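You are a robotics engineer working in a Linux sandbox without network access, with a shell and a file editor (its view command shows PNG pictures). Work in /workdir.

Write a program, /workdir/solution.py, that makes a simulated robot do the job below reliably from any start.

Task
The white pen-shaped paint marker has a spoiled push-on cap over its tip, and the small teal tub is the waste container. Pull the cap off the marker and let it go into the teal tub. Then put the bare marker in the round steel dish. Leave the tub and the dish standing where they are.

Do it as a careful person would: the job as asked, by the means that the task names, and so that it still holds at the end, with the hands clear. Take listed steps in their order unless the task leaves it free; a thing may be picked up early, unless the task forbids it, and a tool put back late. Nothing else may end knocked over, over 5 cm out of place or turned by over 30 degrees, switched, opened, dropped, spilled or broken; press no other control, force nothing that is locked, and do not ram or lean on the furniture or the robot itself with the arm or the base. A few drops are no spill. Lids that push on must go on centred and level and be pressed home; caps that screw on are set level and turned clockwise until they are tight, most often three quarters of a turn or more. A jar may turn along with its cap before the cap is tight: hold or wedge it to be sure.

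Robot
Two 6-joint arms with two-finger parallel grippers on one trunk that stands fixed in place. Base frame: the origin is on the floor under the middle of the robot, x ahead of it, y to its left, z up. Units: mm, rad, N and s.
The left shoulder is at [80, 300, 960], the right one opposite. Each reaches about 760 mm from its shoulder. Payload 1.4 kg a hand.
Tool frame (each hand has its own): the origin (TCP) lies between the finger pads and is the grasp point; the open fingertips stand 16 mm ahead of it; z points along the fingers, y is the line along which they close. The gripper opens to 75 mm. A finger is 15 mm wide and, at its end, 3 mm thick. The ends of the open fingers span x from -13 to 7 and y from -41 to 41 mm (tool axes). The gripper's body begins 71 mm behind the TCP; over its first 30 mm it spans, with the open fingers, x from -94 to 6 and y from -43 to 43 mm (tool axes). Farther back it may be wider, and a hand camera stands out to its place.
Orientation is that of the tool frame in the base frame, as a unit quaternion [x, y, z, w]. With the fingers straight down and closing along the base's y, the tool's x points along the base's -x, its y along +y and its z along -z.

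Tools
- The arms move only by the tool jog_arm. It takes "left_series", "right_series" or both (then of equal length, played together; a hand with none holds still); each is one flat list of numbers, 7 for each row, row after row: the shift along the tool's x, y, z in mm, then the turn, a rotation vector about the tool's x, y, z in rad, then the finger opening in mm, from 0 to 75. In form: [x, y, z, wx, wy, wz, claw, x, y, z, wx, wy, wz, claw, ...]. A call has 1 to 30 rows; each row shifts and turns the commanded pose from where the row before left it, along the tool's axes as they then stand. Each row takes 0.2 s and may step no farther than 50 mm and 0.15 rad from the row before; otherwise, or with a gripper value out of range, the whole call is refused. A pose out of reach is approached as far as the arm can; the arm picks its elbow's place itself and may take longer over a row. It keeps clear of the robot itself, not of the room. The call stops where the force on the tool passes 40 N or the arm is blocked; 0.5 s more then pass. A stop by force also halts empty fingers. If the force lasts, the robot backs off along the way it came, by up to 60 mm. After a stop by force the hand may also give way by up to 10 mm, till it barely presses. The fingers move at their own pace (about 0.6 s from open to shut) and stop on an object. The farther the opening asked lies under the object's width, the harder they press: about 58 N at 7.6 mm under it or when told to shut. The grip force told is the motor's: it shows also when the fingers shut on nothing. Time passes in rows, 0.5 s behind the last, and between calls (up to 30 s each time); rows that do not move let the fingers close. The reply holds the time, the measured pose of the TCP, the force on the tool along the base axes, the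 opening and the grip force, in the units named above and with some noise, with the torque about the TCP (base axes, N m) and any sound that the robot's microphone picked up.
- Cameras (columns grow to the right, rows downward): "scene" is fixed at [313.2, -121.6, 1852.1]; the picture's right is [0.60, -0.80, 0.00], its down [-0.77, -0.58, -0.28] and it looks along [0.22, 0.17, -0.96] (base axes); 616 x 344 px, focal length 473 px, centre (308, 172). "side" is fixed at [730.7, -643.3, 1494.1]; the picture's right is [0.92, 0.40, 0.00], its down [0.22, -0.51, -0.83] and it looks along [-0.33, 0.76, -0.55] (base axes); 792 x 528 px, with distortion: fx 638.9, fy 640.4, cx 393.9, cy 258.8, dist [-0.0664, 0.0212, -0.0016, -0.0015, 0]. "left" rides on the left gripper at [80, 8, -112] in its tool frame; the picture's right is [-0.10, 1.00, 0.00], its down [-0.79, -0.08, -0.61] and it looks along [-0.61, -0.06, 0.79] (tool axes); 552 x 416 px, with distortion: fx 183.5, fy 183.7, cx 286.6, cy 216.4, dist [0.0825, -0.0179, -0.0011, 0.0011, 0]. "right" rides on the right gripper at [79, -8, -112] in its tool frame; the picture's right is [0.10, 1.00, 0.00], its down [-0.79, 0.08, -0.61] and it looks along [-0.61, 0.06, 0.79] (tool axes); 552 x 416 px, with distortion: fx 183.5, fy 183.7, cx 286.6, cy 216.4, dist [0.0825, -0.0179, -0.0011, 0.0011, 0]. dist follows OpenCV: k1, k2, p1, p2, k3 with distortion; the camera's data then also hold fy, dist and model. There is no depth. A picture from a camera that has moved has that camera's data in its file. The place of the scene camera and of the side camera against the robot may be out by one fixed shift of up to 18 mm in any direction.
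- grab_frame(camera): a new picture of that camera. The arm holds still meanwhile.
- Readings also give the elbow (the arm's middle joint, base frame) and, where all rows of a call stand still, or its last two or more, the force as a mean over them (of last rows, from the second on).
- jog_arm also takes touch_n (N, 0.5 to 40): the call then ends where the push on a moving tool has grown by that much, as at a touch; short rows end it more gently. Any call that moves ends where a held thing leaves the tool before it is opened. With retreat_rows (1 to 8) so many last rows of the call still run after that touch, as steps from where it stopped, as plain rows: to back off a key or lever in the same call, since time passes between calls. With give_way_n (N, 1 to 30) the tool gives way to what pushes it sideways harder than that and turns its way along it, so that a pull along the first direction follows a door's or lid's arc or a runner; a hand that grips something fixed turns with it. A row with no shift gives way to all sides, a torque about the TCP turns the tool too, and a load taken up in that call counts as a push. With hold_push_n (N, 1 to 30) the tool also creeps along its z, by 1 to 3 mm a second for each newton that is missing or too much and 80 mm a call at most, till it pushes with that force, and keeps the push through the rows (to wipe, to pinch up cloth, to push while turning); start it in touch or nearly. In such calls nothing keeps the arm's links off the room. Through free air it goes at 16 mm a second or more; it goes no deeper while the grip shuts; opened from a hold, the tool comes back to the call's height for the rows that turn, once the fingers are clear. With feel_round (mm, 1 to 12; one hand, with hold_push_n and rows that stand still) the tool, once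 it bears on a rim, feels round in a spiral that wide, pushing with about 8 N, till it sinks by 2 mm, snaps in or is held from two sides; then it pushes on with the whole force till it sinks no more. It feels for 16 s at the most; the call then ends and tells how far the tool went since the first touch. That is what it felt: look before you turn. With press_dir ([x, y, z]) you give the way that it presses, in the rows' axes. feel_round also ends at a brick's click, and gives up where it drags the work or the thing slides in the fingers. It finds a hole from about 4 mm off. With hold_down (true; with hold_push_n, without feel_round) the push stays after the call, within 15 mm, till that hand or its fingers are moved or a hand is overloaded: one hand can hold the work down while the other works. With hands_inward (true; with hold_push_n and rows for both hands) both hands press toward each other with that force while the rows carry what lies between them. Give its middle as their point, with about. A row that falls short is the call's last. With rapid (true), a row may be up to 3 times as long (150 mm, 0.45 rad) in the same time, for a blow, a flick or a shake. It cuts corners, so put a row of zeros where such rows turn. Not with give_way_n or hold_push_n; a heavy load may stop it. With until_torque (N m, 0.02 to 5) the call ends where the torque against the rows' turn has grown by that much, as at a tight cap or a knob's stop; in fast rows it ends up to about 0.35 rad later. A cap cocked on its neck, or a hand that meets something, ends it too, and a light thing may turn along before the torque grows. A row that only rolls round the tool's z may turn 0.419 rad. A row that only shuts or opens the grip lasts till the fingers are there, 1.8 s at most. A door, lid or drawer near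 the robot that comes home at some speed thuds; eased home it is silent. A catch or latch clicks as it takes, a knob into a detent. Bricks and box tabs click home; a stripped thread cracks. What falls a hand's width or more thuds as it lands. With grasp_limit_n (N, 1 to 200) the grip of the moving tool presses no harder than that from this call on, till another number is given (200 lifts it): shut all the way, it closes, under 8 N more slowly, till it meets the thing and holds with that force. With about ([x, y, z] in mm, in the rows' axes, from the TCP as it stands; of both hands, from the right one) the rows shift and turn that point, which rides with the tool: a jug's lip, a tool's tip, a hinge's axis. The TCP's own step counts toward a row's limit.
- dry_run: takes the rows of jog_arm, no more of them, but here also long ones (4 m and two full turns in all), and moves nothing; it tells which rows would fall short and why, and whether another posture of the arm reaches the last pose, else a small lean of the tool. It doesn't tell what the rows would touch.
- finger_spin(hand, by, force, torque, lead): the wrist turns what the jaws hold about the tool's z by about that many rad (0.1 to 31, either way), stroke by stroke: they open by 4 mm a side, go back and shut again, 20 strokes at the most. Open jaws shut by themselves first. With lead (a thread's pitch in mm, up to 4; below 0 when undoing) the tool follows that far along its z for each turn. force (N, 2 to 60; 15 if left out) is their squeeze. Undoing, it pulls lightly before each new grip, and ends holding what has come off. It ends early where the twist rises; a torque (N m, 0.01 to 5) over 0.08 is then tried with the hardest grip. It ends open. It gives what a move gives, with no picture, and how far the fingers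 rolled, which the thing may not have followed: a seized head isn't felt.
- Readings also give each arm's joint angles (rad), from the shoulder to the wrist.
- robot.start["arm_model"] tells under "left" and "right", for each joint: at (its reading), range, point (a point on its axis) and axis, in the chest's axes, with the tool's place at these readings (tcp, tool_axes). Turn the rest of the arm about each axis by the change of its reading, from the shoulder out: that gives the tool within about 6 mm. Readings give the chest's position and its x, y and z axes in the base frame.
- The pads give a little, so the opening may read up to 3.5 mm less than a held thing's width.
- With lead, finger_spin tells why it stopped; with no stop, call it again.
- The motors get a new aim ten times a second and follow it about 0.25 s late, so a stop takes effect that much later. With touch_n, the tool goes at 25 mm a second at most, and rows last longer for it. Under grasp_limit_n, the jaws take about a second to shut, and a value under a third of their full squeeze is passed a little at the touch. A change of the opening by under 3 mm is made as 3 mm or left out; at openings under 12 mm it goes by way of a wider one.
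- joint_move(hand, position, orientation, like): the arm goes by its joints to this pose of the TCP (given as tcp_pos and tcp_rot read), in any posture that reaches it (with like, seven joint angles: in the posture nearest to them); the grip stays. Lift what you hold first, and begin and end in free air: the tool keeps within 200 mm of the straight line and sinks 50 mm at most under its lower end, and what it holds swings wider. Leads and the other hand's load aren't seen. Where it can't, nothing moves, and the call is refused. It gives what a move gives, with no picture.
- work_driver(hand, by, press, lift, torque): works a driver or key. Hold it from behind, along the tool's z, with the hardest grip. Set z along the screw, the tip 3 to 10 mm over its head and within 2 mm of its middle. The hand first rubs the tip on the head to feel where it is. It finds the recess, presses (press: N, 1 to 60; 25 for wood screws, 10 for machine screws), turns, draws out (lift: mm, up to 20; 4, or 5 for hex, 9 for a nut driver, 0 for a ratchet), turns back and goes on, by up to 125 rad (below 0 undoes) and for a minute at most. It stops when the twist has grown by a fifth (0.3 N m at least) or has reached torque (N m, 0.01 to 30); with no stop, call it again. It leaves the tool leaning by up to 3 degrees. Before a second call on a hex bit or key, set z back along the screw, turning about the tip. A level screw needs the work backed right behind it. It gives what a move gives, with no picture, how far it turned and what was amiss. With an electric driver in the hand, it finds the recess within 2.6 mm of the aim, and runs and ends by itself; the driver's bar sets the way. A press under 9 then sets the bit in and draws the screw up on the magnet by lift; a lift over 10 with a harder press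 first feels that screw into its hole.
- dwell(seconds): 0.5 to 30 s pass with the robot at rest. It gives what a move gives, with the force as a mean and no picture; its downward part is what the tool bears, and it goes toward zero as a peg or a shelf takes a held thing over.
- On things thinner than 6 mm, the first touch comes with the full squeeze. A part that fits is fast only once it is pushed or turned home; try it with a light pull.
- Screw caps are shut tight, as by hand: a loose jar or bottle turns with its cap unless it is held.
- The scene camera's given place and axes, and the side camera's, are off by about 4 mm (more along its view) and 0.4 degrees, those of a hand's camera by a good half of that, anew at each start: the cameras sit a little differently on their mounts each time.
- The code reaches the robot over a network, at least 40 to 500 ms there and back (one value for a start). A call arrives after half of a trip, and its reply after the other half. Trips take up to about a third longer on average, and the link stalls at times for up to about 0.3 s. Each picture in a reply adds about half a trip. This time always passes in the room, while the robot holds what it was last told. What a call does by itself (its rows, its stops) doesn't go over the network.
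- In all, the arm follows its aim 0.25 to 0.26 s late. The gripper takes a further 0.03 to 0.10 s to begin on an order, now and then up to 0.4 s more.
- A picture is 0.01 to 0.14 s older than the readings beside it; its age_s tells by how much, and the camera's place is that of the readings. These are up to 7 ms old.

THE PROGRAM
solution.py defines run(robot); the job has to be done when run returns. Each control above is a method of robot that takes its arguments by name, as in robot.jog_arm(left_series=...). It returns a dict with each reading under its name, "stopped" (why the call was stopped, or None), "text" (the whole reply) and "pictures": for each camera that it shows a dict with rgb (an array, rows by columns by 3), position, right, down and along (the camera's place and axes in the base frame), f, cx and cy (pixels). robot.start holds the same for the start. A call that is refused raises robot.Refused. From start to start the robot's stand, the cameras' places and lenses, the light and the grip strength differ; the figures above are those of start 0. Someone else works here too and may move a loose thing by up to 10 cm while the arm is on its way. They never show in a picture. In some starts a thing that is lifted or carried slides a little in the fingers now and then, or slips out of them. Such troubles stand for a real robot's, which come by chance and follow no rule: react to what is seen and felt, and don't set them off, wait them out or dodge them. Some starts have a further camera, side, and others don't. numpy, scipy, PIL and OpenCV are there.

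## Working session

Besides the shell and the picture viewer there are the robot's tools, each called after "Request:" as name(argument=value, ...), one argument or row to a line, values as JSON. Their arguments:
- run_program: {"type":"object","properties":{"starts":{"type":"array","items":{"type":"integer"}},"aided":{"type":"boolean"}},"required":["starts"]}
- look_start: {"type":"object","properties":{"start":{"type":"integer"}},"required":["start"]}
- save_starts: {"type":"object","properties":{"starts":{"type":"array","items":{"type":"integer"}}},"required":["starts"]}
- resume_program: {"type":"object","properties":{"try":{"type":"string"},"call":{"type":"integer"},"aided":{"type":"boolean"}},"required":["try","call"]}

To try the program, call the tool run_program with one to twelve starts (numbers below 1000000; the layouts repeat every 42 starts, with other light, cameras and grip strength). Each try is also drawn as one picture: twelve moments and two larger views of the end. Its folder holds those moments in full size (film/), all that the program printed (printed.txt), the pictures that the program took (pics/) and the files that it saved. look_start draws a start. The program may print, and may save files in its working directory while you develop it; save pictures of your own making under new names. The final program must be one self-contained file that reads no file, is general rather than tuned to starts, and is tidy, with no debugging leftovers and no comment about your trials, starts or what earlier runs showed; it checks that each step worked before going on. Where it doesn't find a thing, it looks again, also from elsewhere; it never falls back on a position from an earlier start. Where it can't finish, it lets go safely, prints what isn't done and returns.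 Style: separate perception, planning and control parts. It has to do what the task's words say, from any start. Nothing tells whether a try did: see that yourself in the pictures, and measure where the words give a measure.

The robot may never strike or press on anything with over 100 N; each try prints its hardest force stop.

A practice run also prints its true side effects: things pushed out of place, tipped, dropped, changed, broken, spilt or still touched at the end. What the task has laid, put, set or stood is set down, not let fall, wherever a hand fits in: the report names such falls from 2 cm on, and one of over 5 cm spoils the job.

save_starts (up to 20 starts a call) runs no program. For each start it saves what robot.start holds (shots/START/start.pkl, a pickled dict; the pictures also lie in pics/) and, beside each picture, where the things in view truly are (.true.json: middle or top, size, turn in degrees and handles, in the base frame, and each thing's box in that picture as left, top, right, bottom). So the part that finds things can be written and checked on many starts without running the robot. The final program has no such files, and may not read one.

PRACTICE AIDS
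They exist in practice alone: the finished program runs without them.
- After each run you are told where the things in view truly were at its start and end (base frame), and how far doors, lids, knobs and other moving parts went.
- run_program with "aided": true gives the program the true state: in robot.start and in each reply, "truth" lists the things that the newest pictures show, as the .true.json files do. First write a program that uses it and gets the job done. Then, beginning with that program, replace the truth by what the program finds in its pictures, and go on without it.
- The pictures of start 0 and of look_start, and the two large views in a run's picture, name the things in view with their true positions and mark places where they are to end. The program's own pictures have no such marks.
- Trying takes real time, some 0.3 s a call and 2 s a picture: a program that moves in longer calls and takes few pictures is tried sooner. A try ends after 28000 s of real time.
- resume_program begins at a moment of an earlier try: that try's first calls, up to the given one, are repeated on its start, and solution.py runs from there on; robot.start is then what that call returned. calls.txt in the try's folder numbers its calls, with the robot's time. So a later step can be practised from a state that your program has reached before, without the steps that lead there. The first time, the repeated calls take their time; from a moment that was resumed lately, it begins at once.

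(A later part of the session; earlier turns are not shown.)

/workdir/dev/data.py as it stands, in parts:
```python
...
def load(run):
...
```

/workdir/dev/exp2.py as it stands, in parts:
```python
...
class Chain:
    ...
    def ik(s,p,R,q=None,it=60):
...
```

```bash
cd /workdir; cat dev/lib.py dev/data.py dev/mont.py dev/kin.py dev/exp2.py dev/logger.py dev/t1.py
```

```text
import sys,glob; sys.path.insert(0,'dev')
exec(''.join(open(f).read() for f in sorted(glob.glob('src/*.py'))))
from data import *; from mont import mont
np.set_printoptions(precision=1,suppress=True,linewidth=200)
def truths(T):
    B={}
    if 'teal wash tub' in T: B['tub']=resting(TUB,T['teal wash tub']['centre'])
    if 'steel parts dish' in T: B['dish']=resting(DISH,T['steel parts dish']['centre'])
    if 'paint marker' in T and 'marker cap' in T:
        m=np.array(T['paint marker']['centre']); d=np.array(T['marker cap']['centre'])-m
        if abs(np.linalg.norm(d)-52)<3:
            a=unit(d)
            if abs(m[2]-909)<1.1: a=heading(np.radians(T['paint marker']['yaw']+90)); m[2]=908.7
            B['marker']=Body(CAPPED,m-55*a,a)
    return B
def draw(view,rgb,bodies,z=2,col=(0,0,255),im=None):
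    if im is None:
        im=cv2.resize(np.ascontiguousarray(rgb[...,::-1]),None,fx=z,fy=z,interpolation=cv2.INTER_CUBIC)
        m=cv2.resize(view.clear,None,fx=z,fy=z)<0.5; im[m]=im[m]*0.7+np.array([0,60,0])
    for b in bodies:
        P,N,r=outline(b,view.eye,max(b.shape.radius/10,2))
        for (u,v),k in zip((view.project(P)+0.5)*z-0.5,r): cv2.circle(im,(int(round(u)),int(round(v))),1,(0,255,255) if k else col,-1)
    return im
import pickle,json,glob,cv2,numpy as np
def load(run):
    log=pickle.load(open(run+'/log.pkl','rb')); last=log[0][2]; out=[]
    for i,(name,k,r) in enumerate(log):
        if 'right_tcp_pos' in r: last=r
        for c,p in r.get('pictures',{}).items():
            if 'png' in p:
                p=dict(p); p['rgb']=cv2.imdecode(np.frombuffer(p['png'],np.uint8),1)
                out.append(dict(i=i,cam=c,pic=p,state=last,truth={t['name']:t for t in r.get('truth',[])},start=log[0][2]))
    return out
def shot(s):
    st=pickle.load(open(f'shots/{s}/start.pkl','rb')); T={}
    for f in glob.glob(f'shots/{s}/pics/*.true.json'):
        for t in json.load(open(f))['things']: T[t['name']]=t
    return st,T
def proj(p,X):
    d=np.array(X)-p['position']; return np.array([d@p['right'],d@p['down']])/(d@p['along'])*p['f']+[p['cx'],p['cy']], p['f']/(d@p['along'])
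import sys,cv2,numpy as np
def mont(files,out,cols=3,scale=1.0,labels=None):
    ims=[cv2.imread(f) if isinstance(f,str) else f for f in files]
    h=max(i.shape[0] for i in ims); w=max(i.shape[1] for i in ims)
    rows=(len(ims)+cols-1)//cols
    M=np.zeros((rows*h,cols*w,3),np.uint8)
    for k,i in enumerate(ims):
        i=i.copy()
        if labels: cv2.putText(i,str(labels[k]),(4,18),0,0.6,(0,255,255),2)
        M[k//cols*h:k//cols*h+i.shape[0],k%cols*w:k%cols*w+i.shape[1]]=i
    if scale!=1: M=cv2.resize(M,None,fx=scale,fy=scale,interpolation=cv2.INTER_AREA if scale<1 else cv2.INTER_CUBIC)
    cv2.imwrite(out,M)
if __name__=='__main__':
    out=sys.argv[1]; cols=int(sys.argv[2]); sc=float(sys.argv[3]); fs=sys.argv[4:]
    mont(fs,out,cols,sc,[ '/'.join(f.split('/')[-3::2]).replace('.png','') for f in fs])
import numpy as np, pickle
from scipy.spatial.transform import Rotation as Rot
def rodr(a,t):
    x,y,z=a; c,s=np.cos(t),np.sin(t); C=1-c
    return np.array([[c+x*x*C,x*y*C-z*s,x*z*C+y*s],[y*x*C+z*s,c+y*y*C,y*z*C-x*s],[z*x*C-y*s,z*y*C+x*s,c+z*z*C]])
class Chain:
    def __init__(s,start,side):
        m=start['arm_model'][side]; o=np.array(start['chest position'])
        s.idx=[i for i,r in enumerate(m['range']) if r[1]>r[0]]
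        s.at=np.array(m['at'])[s.idx]; s.rng=np.array(m['range'])[s.idx]
        s.pt=np.array(m['point'])[s.idx]+o; ax=np.array(m['axis'])[s.idx]; s.ax=ax/np.linalg.norm(ax,axis=1)[:,None]
        s.tcp=np.array(m['tcp'])+o; s.R0=Rot.from_matrix(np.array(m['tool_axes']).T).as_matrix()
    def fk(s,q,full=False):
        R=np.eye(3); t=np.zeros(3); P=[];A=[]
        for i in range(6):
            P.append(R@s.pt[i]+t); A.append(R@s.ax[i])
            Ri=rodr(s.ax[i],q[i]-s.at[i]); t=t+R@(s.pt[i]-Ri@s.pt[i]); R=R@Ri
        p=R@s.tcp+t; Rt=R@s.R0
        return (p,Rt,np.array(P),np.array(A)) if full else (p,Rt)
    def ik(s,p,R,q=None,it=60):
        q=s.at.copy() if q is None else q.copy()
        for k in range(it):
            pp,RR,P,A=s.fk(q,True)
            e=np.r_[p-pp,200*Rot.from_matrix(R@RR.T).as_rotvec()]
            if np.abs(e).max()<0.05: break
            J=np.r_[np.cross(A,pp-P).T,200*A.T]
            dq=np.linalg.solve(J.T@J+100*np.eye(6),J.T@e); dq*=min(1,0.4/np.abs(dq).max())
            q=np.clip(q+dq,s.rng[:,0],s.rng[:,1])
        return q,np.abs(e).max()
def tool(head,tilt,roll=0):
    D=np.diag([-1.,1,-1])
    return rodr((0,0,1),head)@rodr((0,1,0),-tilt)@D@rodr((0,0,1),roll)
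if __name__=='__main__':
    st=pickle.load(open('shots/0/start.pkl','rb'))
    R=Chain(st,'right');L=Chain(st,'left')
    print(R.R0.round(3), Rot.from_quat(st['right_tcp_rot']).as_matrix().round(3))
    for name,(x,y) in dict(A=(590,-153),B=(640,-153),C=(640,-253),D=(690,-203),E=(640,-203)).items():
        for th in range(0,70,2):
            q,e=R.ik(np.array([x,y,909.]),tool(np.radians(2),np.radians(th)))
            if e<0.1 and q[2]>0.45: print(name,th,q.round(2));break
import numpy as np, pickle
from scipy.spatial.transform import Rotation as Rot
def rodr(a,t):
    x,y,z=a; c,s=np.cos(t),np.sin(t); C=1-c
    return np.array([[c+x*x*C,x*y*C-z*s,x*z*C+y*s],[y*x*C+z*s,c+y*y*C,y*z*C-x*s],[z*x*C-y*s,z*y*C+x*s,c+z*z*C]])
class Chain:
    def __init__(s,start,side):
        m=start['arm_model'][side]; o=np.array(start['chest position'])
        s.idx=[i for i,r in enumerate(m['range']) if r[1]>r[0]]
        s.at=np.array(m['at'])[s.idx]; s.rng=np.array(m['range'])[s.idx]
        s.pt=np.array(m['point'])[s.idx]+o; ax=np.array(m['axis'])[s.idx]; s.ax=ax/np.linalg.norm(ax,axis=1)[:,None]
        s.tcp=np.array(m['tcp'])+o; s.R0=Rot.from_matrix(np.array(m['tool_axes']).T).as_matrix()
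    def fk(s,q,full=False):
        R=np.eye(3); t=np.zeros(3); P=[];A=[]
        for i in range(6):
            P.append(R@s.pt[i]+t); A.append(R@s.ax[i])
            Ri=rodr(s.ax[i],q[i]-s.at[i]); t=t+R@(s.pt[i]-Ri@s.pt[i]); R=R@Ri
        p=R@s.tcp+t; Rt=R@s.R0
        return (p,Rt,np.array(P),np.array(A)) if full else (p,Rt)
    def ik(s,p,R,q=None,it=60):
        q=s.at.copy() if q is None else q.copy()
        for k in range(it):
            pp,RR,P,A=s.fk(q,True)
            e=np.r_[p-pp,200*Rot.from_matrix(R@RR.T).as_rotvec()]
            if np.abs(e).max()<0.05: break
            J=np.r_[np.cross(A,pp-P).T,200*A.T]
            dq=np.linalg.solve(J.T@J+100*np.eye(6),J.T@e); dq*=min(1,0.4/np.abs(dq).max())
            q=np.clip(q+dq,s.rng[:,0],s.rng[:,1])
        return q,np.abs(e).max()
import numpy as np
from scipy.spatial.transform import Rotation as Rot
def tool(head,tilt,roll=0):
    return rodr((0,0,1),np.radians(head))@rodr((0,1,0),-np.radians(tilt))@np.diag([-1.,1,-1])@rodr((0,0,1),np.radians(roll))
def unit(v): v=np.array(v,float); return v/np.linalg.norm(v)
def run(robot):
    st={'r':robot.start,'T':{}}
    def pose(s): return np.array(st['r'][s+'_tcp_pos']),Rot.from_quat(st['r'][s+'_tcp_rot']).as_matrix()
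    cmd={s:pose(s) for s in ('left','right')}; CH={s:Chain(robot.start,s) for s in cmd}
    def go(s,p,R,w,step=30,tag='',**k):
        p0,R0=cmd[s]; p=np.array(p,float); rv=Rot.from_matrix(R0.T@R).as_rotvec(); ch=CH[s]
        qm=np.array(st['r'][s+'_joint angles'])[ch.idx]
        q0,e0=ch.ik(p0,R0,qm); q1,e1=ch.ik(p,R,q0)
        if e1>1: print('UNREACH',tag,p,e1,q1.round(2))
        n=int(max(1,np.ceil(np.linalg.norm(p-p0)/step),np.ceil(np.linalg.norm(rv)/0.11))); rows=[]
        lin=np.linalg.norm(p-p0)<100 and e1<1
        for i in range(1,n+1):
            pi,Ri=(cmd[s][0]+(p-cmd[s][0])*i/n,cmd[s][1]@Rot.from_rotvec(rv*i/n).as_matrix()) if lin else ch.fk(q0+(q1-q0)*i/n)
            rows+=list(R0.T@(pi-p0))+list(Rot.from_matrix(R0.T@Ri).as_rotvec())+[w]; p0,R0=pi,Ri
        p,R=p0,R0
        r=robot.jog_arm(**{s+'_series':[float(x) for x in rows]},**k); st['r']=r; note(r); cmd[s]=(p,R)
        p1,R1=pose(s); tag and print(tag,'t',r['t'],'err',(p1-p).round(1),np.degrees(Rot.from_matrix(R1@R.T).as_rotvec()).round(1),'F',r[s+'_ft_force'],'w',r[s+'_gripper_width'],r[s+'_grip_force'],r['stopped'] or '', r['text'].splitlines()[-1] if not r['text'].splitlines()[-1].startswith('chest') else '')
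    def pic(c):
        try: r=robot.grab_frame(camera=c)
        except robot.Refused: return
        note(r)
    def note(r):
        for t in r.get('truth',[]):
            n=t['name']
            if n in ('paint marker','marker cap','teal wash tub','steel parts dish','red screwdriver'):
                v=t['centre']+[t['yaw'],t['tilt']]
                if n in st['T'] and np.abs(np.array(v)-st['T'][n]).max()>1.5 and n!='marker cap': print('   MOVED',n,v)
                st['T'][n]=np.array(v)
    note(robot.start)
    def grasp():
        m=st['T']['paint marker'][:3]; a=unit((st['T']['marker cap'][:3]-m)*[1,1,0]); g=m-a*27
        r=np.hypot(g[0]-60,g[1]+300)-20
        return g,np.degrees(np.arctan2(a[1],a[0])),max(38,np.interp(r,[514,560,604,647,684],[24,34,44,54,64]))
    go('right',[400,-300,1030],tool(0,10),45)
    g,h,th=grasp()
    go('right',g+[-50,0,100],tool(h,th+4),45); pic('right');pic('scene')
    g,h,th=grasp()
    go('right',g+[-15,0,70],tool(h,th+4),45); pic('right')
    g,h,th=grasp()
    go('right',g+[0,0,40],tool(h,th+2),45); pic('right')
    g,h,th=grasp()
    for z in (14,-9):
        go('right',g+[0,0,z],tool(h,th),45,step=5,tag=f'z{z}')
    pic('right')
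    go('right',g+[0,0,z],tool(h,th),0,tag='close'); pic('right')
    go('right',g+[0,0,40],tool(h,th+2),0,step=15,tag='lift'); pic('right')
    go('right',g+[-20,0,120],tool(h,th+10),0,tag='lift'); pic('right');pic('scene')
    tub=st['T']['teal wash tub'][:3]
    el=np.radians(20); a=np.array([0.1,np.cos(el),np.sin(el)]); a=unit(a)
    n0=unit(np.array([-1.,0,0])+a*a[0]); n1=np.cross(n0,a); n1*=np.sign(n1[2])
    def frame(z,x): return np.array([x,np.cross(z,x),z]).T
    n=n0*np.cos(0.6)+n1*np.sin(0.6); t=np.radians(th)
    RR=frame(np.sin(t)*a-np.cos(t)*n,-np.cos(t)*a-np.sin(t)*n)
    C=np.array([tub[0]-110,-30,1050.]); pr=C-a*79
    go('right',pr,RR,0,tag='present'); pic('scene')
    ph=np.radians(45); b=-a
    RL=frame(np.sin(ph)*b-np.cos(ph)*n,np.cos(ph)*b+np.sin(ph)*n)
    go('left',[400,300,1080],tool(-20,30),45)
    go('left',C-RL[:,2]*120,RL,45,tag='left far'); pic('left')
    go('left',C-RL[:,2]*55,RL,45,tag='left near'); pic('left');pic('right');pic('scene');pic('side')
    print(st['r']['left_joint angles'],st['r']['right_joint angles'])


class _Logged:
    def __init__(self, robot):
        self._r = robot; self.start = robot.start; self.Refused = robot.Refused
        self.log = [('start', {}, self._slim(robot.start))]
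    def _slim(self, r):
        r = dict(r)
        if 'pictures' in r:
            r['pictures'] = {c: dict(p) for c, p in r['pictures'].items()}
        return r
    def __getattr__(self, name):
        f = getattr(self._r, name)
        def call(**k):
            r = f(**k); self.log.append((name, k, self._slim(r))); return r
        return call

_run = run
def run(robot):
    import pickle, contextlib, io, cv2, traceback
    L = _Logged(robot); out = io.StringIO(); globals()['_LOG'] = L.log
    try:
        with contextlib.redirect_stdout(out):
            _run(L)
    finally:
        for _, _, r in L.log:
            for p in r.get('pictures', {}).values():
                if 'rgb' in p: p['png'] = cv2.imencode('.png', p.pop('rgb'))[1].tobytes()
        pickle.dump(L.log, open('log.pkl', 'wb'))
        open('out.txt', 'w').write(out.getvalue())
        print('\n'.join(l[:200] for l in out.getvalue().splitlines()[-1:]))
exec(open('dev/lib.py').read())
import time
ims=[]
for s in range(0,60):
    st,T=shot(s); B=truths(T)
    for cam in ('side',):
        v=View(st['pictures'][cam]); bs=list(B.values())
        sh=grid(spread(28,4),spread(28,4),[0]); sc=sum(sweep(v,b,sh,4) for b in bs)
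        t=time.time(); f=fit(v,bs,15,0.5*DEG,start=pose(position=sh[sc.argmax()]))
        if s in (0,5,6):
            im=draw(v,st['pictures'][cam]['rgb'],f.bodies,4)
            for b in f.bodies:
                u,w=(v.project(b.middle)*4).astype(int); im2=cv2.copyMakeBorder(im,300,300,300,300,0); ims.append(im2[w+80:w+520,u+40:u+560])
        if s<10: print(s,f.bodies[0].origin-bs[0].origin,np.array(f.support)*100,time.time()-t)
mont(ims,'dev/m1.png',3)
```

```bash
cd /workdir; ls runs/008_start16 runs/008_start16/pics; cat runs/008_start16/out.txt; cat runs/008_start16/printed.txt | head -30; cat shots/0/pics/000_scene.true.json | head -80
```

```text
runs/008_start16:
calls.txt
film
film.png
log.pkl
out.txt
pics
printed.txt
solution.py

runs/008_start16/pics:
000_left.json
000_left.png
000_right.json
000_right.png
000_scene.json
000_scene.png
000_side.json
000_side.png
003_right.json
003_right.png
004_scene.json
004_scene.png
006_right.json
006_right.png
008_right.json
008_right.png
012_right.json
012_right.png
014_right.json
014_right.png
016_right.json
016_right.png
018_right.json
018_right.png
019_scene.json
019_scene.png
021_scene.json
021_scene.png
025_left.json
025_left.png
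027_left.json
027_left.png
028_right.json
028_right.png
029_scene.json
029_scene.png
030_side.json
030_side.png
z14 t 9.3 err [-0.5  0.9  5.7] [ 0.  -0.7 -0.1] F [-8.9, -2.1, -1.9] w 44.9 0.0  
z-9 t 11.0 err [ 0.2  0.7 19.7] [ 0.3 -1.3 -0.1] F [3.5, 2.9, 6.0] w 44.9 0.0  
   MOVED paint marker [666.0, -150.0, 909.0, -89.0, 90]
close t 12.4 err [ 1.8  1.9 19.3] [ 0.8 -1.5  0. ] F [-0.1, 0.1, 5.4] w 16.5 55.0  
   MOVED paint marker [664.0, -152.0, 936.0, -89.0, 90]
lift t 14.2 err [-0.2  0.6 -0.9] [0.3 0.1 0.1] F [10.4, 3.1, 2.0] w 16.5 55.0  
   MOVED paint marker [645.0, -156.0, 1013.0, -84.0, 83]
lift t 15.8 err [-0.6 -1.4 -7.7] [ 0.4  1.  -0. ] F [-0.4, -0.6, -0.8] w 16.5 55.1  
   MOVED paint marker [564.0, -75.0, 1010.0, -13.0, 71]
present t 19.9 err [ 0.1  1.  -8.1] [ 0.1  1.5 -0.2] F [4.3, 2.8, 0.3] w 16.5 54.5  
left far t 25.8 err [-1.7  4.1 -0.1] [0.4 0.1 0.3] F [-7.4, 2.6, -4.7] w 44.9 0.1  
left near t 27.4 err [-3.8  2.7  1.1] [ 0.   0.2 -0.2] F [-6.6, 3.7, -3.6] w 44.9 0.0  
[0.382, 0.48, 0.0, 1.166, 0.674, 1.215, 1.461] [0.314, 0.223, 0.0, 2.054, -0.431, 1.143, -0.988]
[0.382, 0.48, 0.0, 1.166, 0.674, 1.215, 1.461] [0.314, 0.223, 0.0, 2.054, -0.431, 1.143, -0.988]
{"time_s": 0.0, "things": [{"name": "paint marker", "centre": [615.0, -153.0, 909.0], "size": [17.0, 17.0, 110.0], "yaw": -88.0, "tilt": 90, "foot_top_z": [896.0, 922.0], "box": [386, 177, 416, 217]}, {"name": "steel parts dish", "centre": [560.0, 110.0, 921.0], "size": [150.0, 146.0, 42.0], "yaw": -90.0, "tilt": 0, "foot_top_z": [900.0, 942.0], "box": [246, 101, 320, 170]}, {"name": "red screwdriver", "centre": [590.0, -300.0, 906.0], "size": [110.0, 15.0, 13.0], "yaw": -90.0, "tilt": 0, "foot_top_z": [900.0, 913.0], "box": [434, 227, 483, 263]}, {"name": "marker cap", "centre": [667.0, -151.0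, 909.0], "size": [18.0, 18.0, 41.0], "yaw": -88.0, "tilt": 90, "foot_top_z": [897.0, 922.0], "box": [409, 163, 425, 181]}, {"name": "teal wash tub", "centre": [620.0, -50.0, 935.0], "size": [100.0, 100.0, 70.0], "yaw": -90.0, "tilt": 0, "foot_top_z": [900.0, 970.0], "box": [341, 128, 393, 182]}, {"name": "counting scale tare button", "centre": [784.0, -505.0, 919.0], "handles": [[784.0, -505.0, 921.0]], "moves": "slides", "axis": [0.0, 0.0, -1.0], "now": -0.0, "shut_open": [0.0, 2.0], "box": [597, 223, 607, 232]}]}
```

View /workdir/start0/pics/000_side.png

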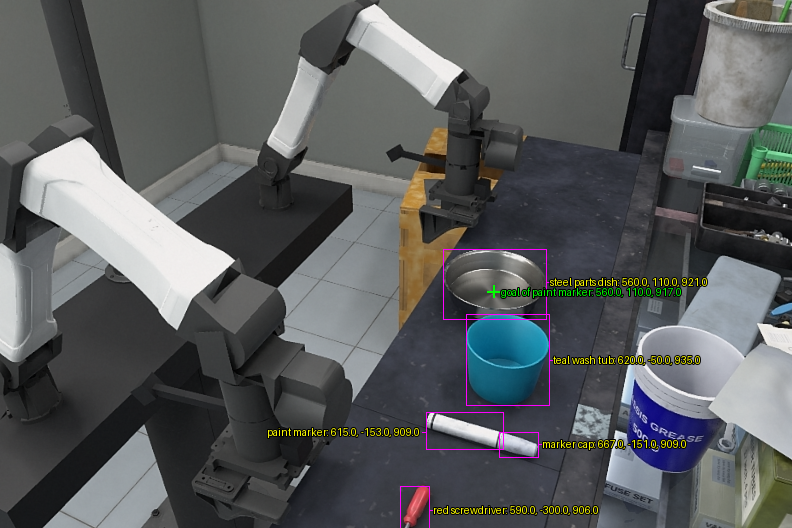

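```bash
cd /workdir; cat > dev/z.py <<'E'
import pickle,numpy as np,glob,sys
sys.path.insert(0,'dev'); from kin import *
np.set_printoptions(precision=3,suppress=True,linewidth=200)
st=pickle.load(open('shots/0/start.pkl','rb'))
for k,v in st['arm_model']['right'].items(): print(k,np.array(v).tolist())
print([k for k in st]); print({k:v for k,v in st['pictures']['right'].items() if k!='rgb'})
for run in ['runs/008_start16','runs/008_start37','runs/007_start12']:
    log=pickle.load(open(run+'/log.pkl','rb')); s0=log[0][2]; ch=Chain(s0,'right')
    p=np.array(s0['right_tcp_pos']);R=Rot.from_quat(s0['right_tcp_rot']).as_matrix(); qa=np.array(s0['right_joint angles'])[ch.idx]
    for n,k,r in log[1:]:
        if n=='jog_arm' and 'right_series' in k:
            for row in np.reshape(k['right_series'],(-1,7)): p=p+R@row[:3]; R=R@Rot.from_rotvec(row[3:6]).as_matrix()
            q=np.array(r['right_joint angles'])[ch.idx]; qn,e=ch.ik(p,R,q)
            print('d',((qn-qa)*1000).round().astype(int),'lag',((q-qn)*1000).round().astype(int),'q',q); qa=qn
    print()
print(log[2][2]['text'])
E
python dev/z.py
```

```text
at [-0.00436, 0.46914, 0.0, 1.62926, 1.05697, 1.56783, -0.00419]
range [[-2.58309, 3.01942], [-1.53589, 2.05949], [0.0, 0.0], [0.03491, 3.05433], [-1.53589, 1.53589], [0.03491, 3.10669], [-2.05949, 2.05949]]
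point [[60.0, -300.0, -40.9], [80.0, -300.1, 0.0], [80.0, -300.1, 0.0], [199.4, -300.6, 235.5], [441.3, -301.7, 163.9], [479.7, -301.9, 89.4], [439.7, -301.6, 54.6]]
axis [[0.0, 0.0, 1.0], [0.0044, 1.0, 0.0], [0.0, 0.0, 0.0], [0.0044, 1.0, 0.0], [0.0044, 1.0, 0.0], [-0.9999, 0.0044, 0.014], [-0.0139, 0.003, -0.9999]]
slides [False, False, False, False, False, False, False]
tcp [393.9, -301.2, -75.7]
tool_axes [[-0.9999, 0.0003, 0.0139], [0.0003, 1.0, 0.003], [-0.0139, 0.003, -0.9999]]
['stopped', 'text', 't', 'left_tcp_pos', 'left_tcp_rot', 'left_ft_force', 'left_wrist_torque', 'left_gripper_width', 'left_grip_force', 'left_joint angles', 'left_elbow', 'right_tcp_pos', 'right_tcp_rot', 'right_ft_force', 'right_wrist_torque', 'right_gripper_width', 'right_grip_force', 'right_joint angles', 'right_elbow', 'chest position', 'chest axes', 'pictures', 'arm_model']
{'position': array([ 316.7, -309.5,  997.9]), 'right': array([-0.097,  0.995,  0.004]), 'down': array([0.795, 0.075, 0.602]), 'along': array([ 0.599,  0.061, -0.799]), 'f': 183.5, 'cx': 286.6, 'cy': 216.4, 'fy': 183.7, 'dist': array([ 0.083, -0.018, -0.001,  0.001,  0.   ]), 'model': 'radial', 'age_s': 0.048}
d [   4 -170 -359  360    7    5] lag [-1 11  4 -3 -2 -5] q [ 0.     0.307  1.272  1.401  1.569 -0.005]
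d [ 308  331 -260 -612  179  202] lag [ -6  -6  -1   9 -12  -2] q [0.302 0.621 1.007 0.801 1.738 0.201]
d [ -21  164 -156  -11  -14  -16] lag [  3 -14  14  -1   1   3] q [0.29  0.777 0.866 0.78  1.737 0.19 ]
d [ -11  123 -118   29  -13   -3] lag [  4 -15  16 -11  10   6] q [0.281 0.899 0.749 0.799 1.733 0.19 ]
d [ -2  34  25 -25  -8   3] lag [  4 -14  10  -7   6   1] q [0.278 0.934 0.768 0.778 1.721 0.188]
d [  0  -9 108 -99   0   0] lag [  2 -26 -18  23   4   1] q [0.276 0.913 0.848 0.709 1.719 0.188]
d [0 0 0 0 0 0] lag [  0 -24 -16  12  -5   3] q [0.274 0.915 0.85  0.698 1.71  0.19 ]
d [   2  -25 -133  124    8   -3] lag [-1  1  4 -2 -7  1] q [0.276 0.915 0.737 0.808 1.716 0.185]
d [  21 -236  167  -68   40   -8] lag [ -5   6  14  -2 -11   6] q [0.293 0.684 0.915 0.74  1.752 0.182]
d [   14  -467  1154 -1180  -622 -1175] lag [ 2 14 -2  7  2 11] q [ 0.314  0.225  2.053 -0.431  1.143 -0.988]

d [   4 -172 -359  358   -3    4] lag [-4  8 12 -6  0 -2] q [-0.005  0.304  1.281  1.396  1.571 -0.003]
d [ 204  262 -148 -666  110  124] lag [-6 -8 -4 14 -9 -4] q [0.197 0.55  1.117 0.75  1.672 0.119]
d [ -14  159 -139  -22   -9  -11] lag [  3 -12   8   6   1   7] q [0.192 0.705 0.991 0.721 1.672 0.119]
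d [ -7 114 -96  16  -9  -2] lag [ 1 -7  3 -3  4  7] q [0.183 0.824 0.89  0.728 1.667 0.117]
d [ -2  37  21 -23  -5   2] lag [  1 -13   3   2   5   3] q [0.182 0.855 0.911 0.709 1.663 0.115]
d [  0   2  88 -90   0   0] lag [  1 -22 -27  36   4   3] q [0.182 0.848 0.969 0.653 1.662 0.115]
d [0 0 0 0 0 0] lag [  1 -22 -20  18   4   3] q [0.182 0.848 0.976 0.635 1.662 0.115]
d [   2  -39 -109  113    5   -2] lag [ 0 12 21 -7  0  5] q [0.182 0.843 0.908 0.724 1.663 0.115]
d [  14 -225  136  -49   25   -4] lag [ -1  19 -12  15  -2   6] q [0.195 0.625 1.011 0.696 1.686 0.112]
d [  115  -394  1032 -1121  -548 -1106] lag [-11  -6 -22 -55  46   0] q [ 0.3    0.206  2.033 -0.494  1.185 -1.   ]

d [   5 -161 -361  362   -5    5] lag [ -3  12   5 -30   2  -5] q [-0.003  0.307  1.274  1.372  1.573 -0.005]
d [  95  225  -89 -694   38   42] lag [ -2 -10   6  -4  -7  -4] q [0.093 0.51  1.187 0.705 1.602 0.038]
d [  -7  157 -131  -26   -5   -5] lag [  3 -16  29 -22  -2   0] q [0.091 0.661 1.079 0.66  1.602 0.037]
d [ -3 111 -88  11  -3  -1] lag [  2 -16  12  -9   1   1] q [0.087 0.773 0.974 0.684 1.602 0.037]
d [ -1  38  19 -23  -2   1] lag [  2 -38 -10  11   1   1] q [0.087 0.789 0.972 0.681 1.6   0.037]
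d [  0   5  83 -88   0   0] lag [  2 -61 -45  56   3   1] q [0.087 0.771 1.019 0.639 1.602 0.037]
d [0 0 0 0 0 0] lag [  2 -61 -41  45   8   1] q [0.087 0.771 1.023 0.628 1.607 0.037]
d [   1  -43 -102  111    2   -1] lag [  4 -16  10  -4   3   1] q [0.089 0.773 0.972 0.689 1.604 0.037]
d [   6 -222  124  -41    9   -1] lag [ -2  12 -13  11  -4   2] q [0.089 0.579 1.073 0.663 1.606 0.037]
d [  221  -356   970 -1092  -470 -1035] lag [ -3  18 -14  21  12   7] q [ 0.309  0.229  2.042 -0.419  1.152 -0.993]

t: 4.1
left_tcp_pos: [398.1, 300.0, 885.0]
left_tcp_rot: [0.004, 1.0, 0.004, 0.003]
left_ft_force: [0.2, -0.1, -0.5]
left_wrist_torque: [-0.05, 0.0, 0.02]
left_gripper_width: 74.9
left_grip_force: 0.0
left_joint angles: [0.005, 0.466, 0.0, 1.628, 1.044, 1.58, -0.003]
left_elbow: [199.0, 299.1, 1196.0]
right_tcp_pos: [587.1, -254.8, 1012.1]
right_tcp_rot: [-0.02, 0.932, 0.008, 0.362]
right_ft_force: [5.1, 1.1, 2.4]
right_wrist_torque: [-0.05, 0.08, -0.03]
right_gripper_width: 45.0
right_grip_force: 0.0
right_joint angles: [0.093, 0.51, 0.0, 1.187, 0.705, 1.602, 0.038]
right_elbow: [207.9, -285.8, 1190.0]
right joints allow a turn about the tool's z of: [1.92, -2.094]
chest position: [0.1, -0.0, 960.1]
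chest axes: [[1.0, 0.0, 0.0], [0.0, 1.0, 0.0], [0.0, 0.0, 1.0]]
```

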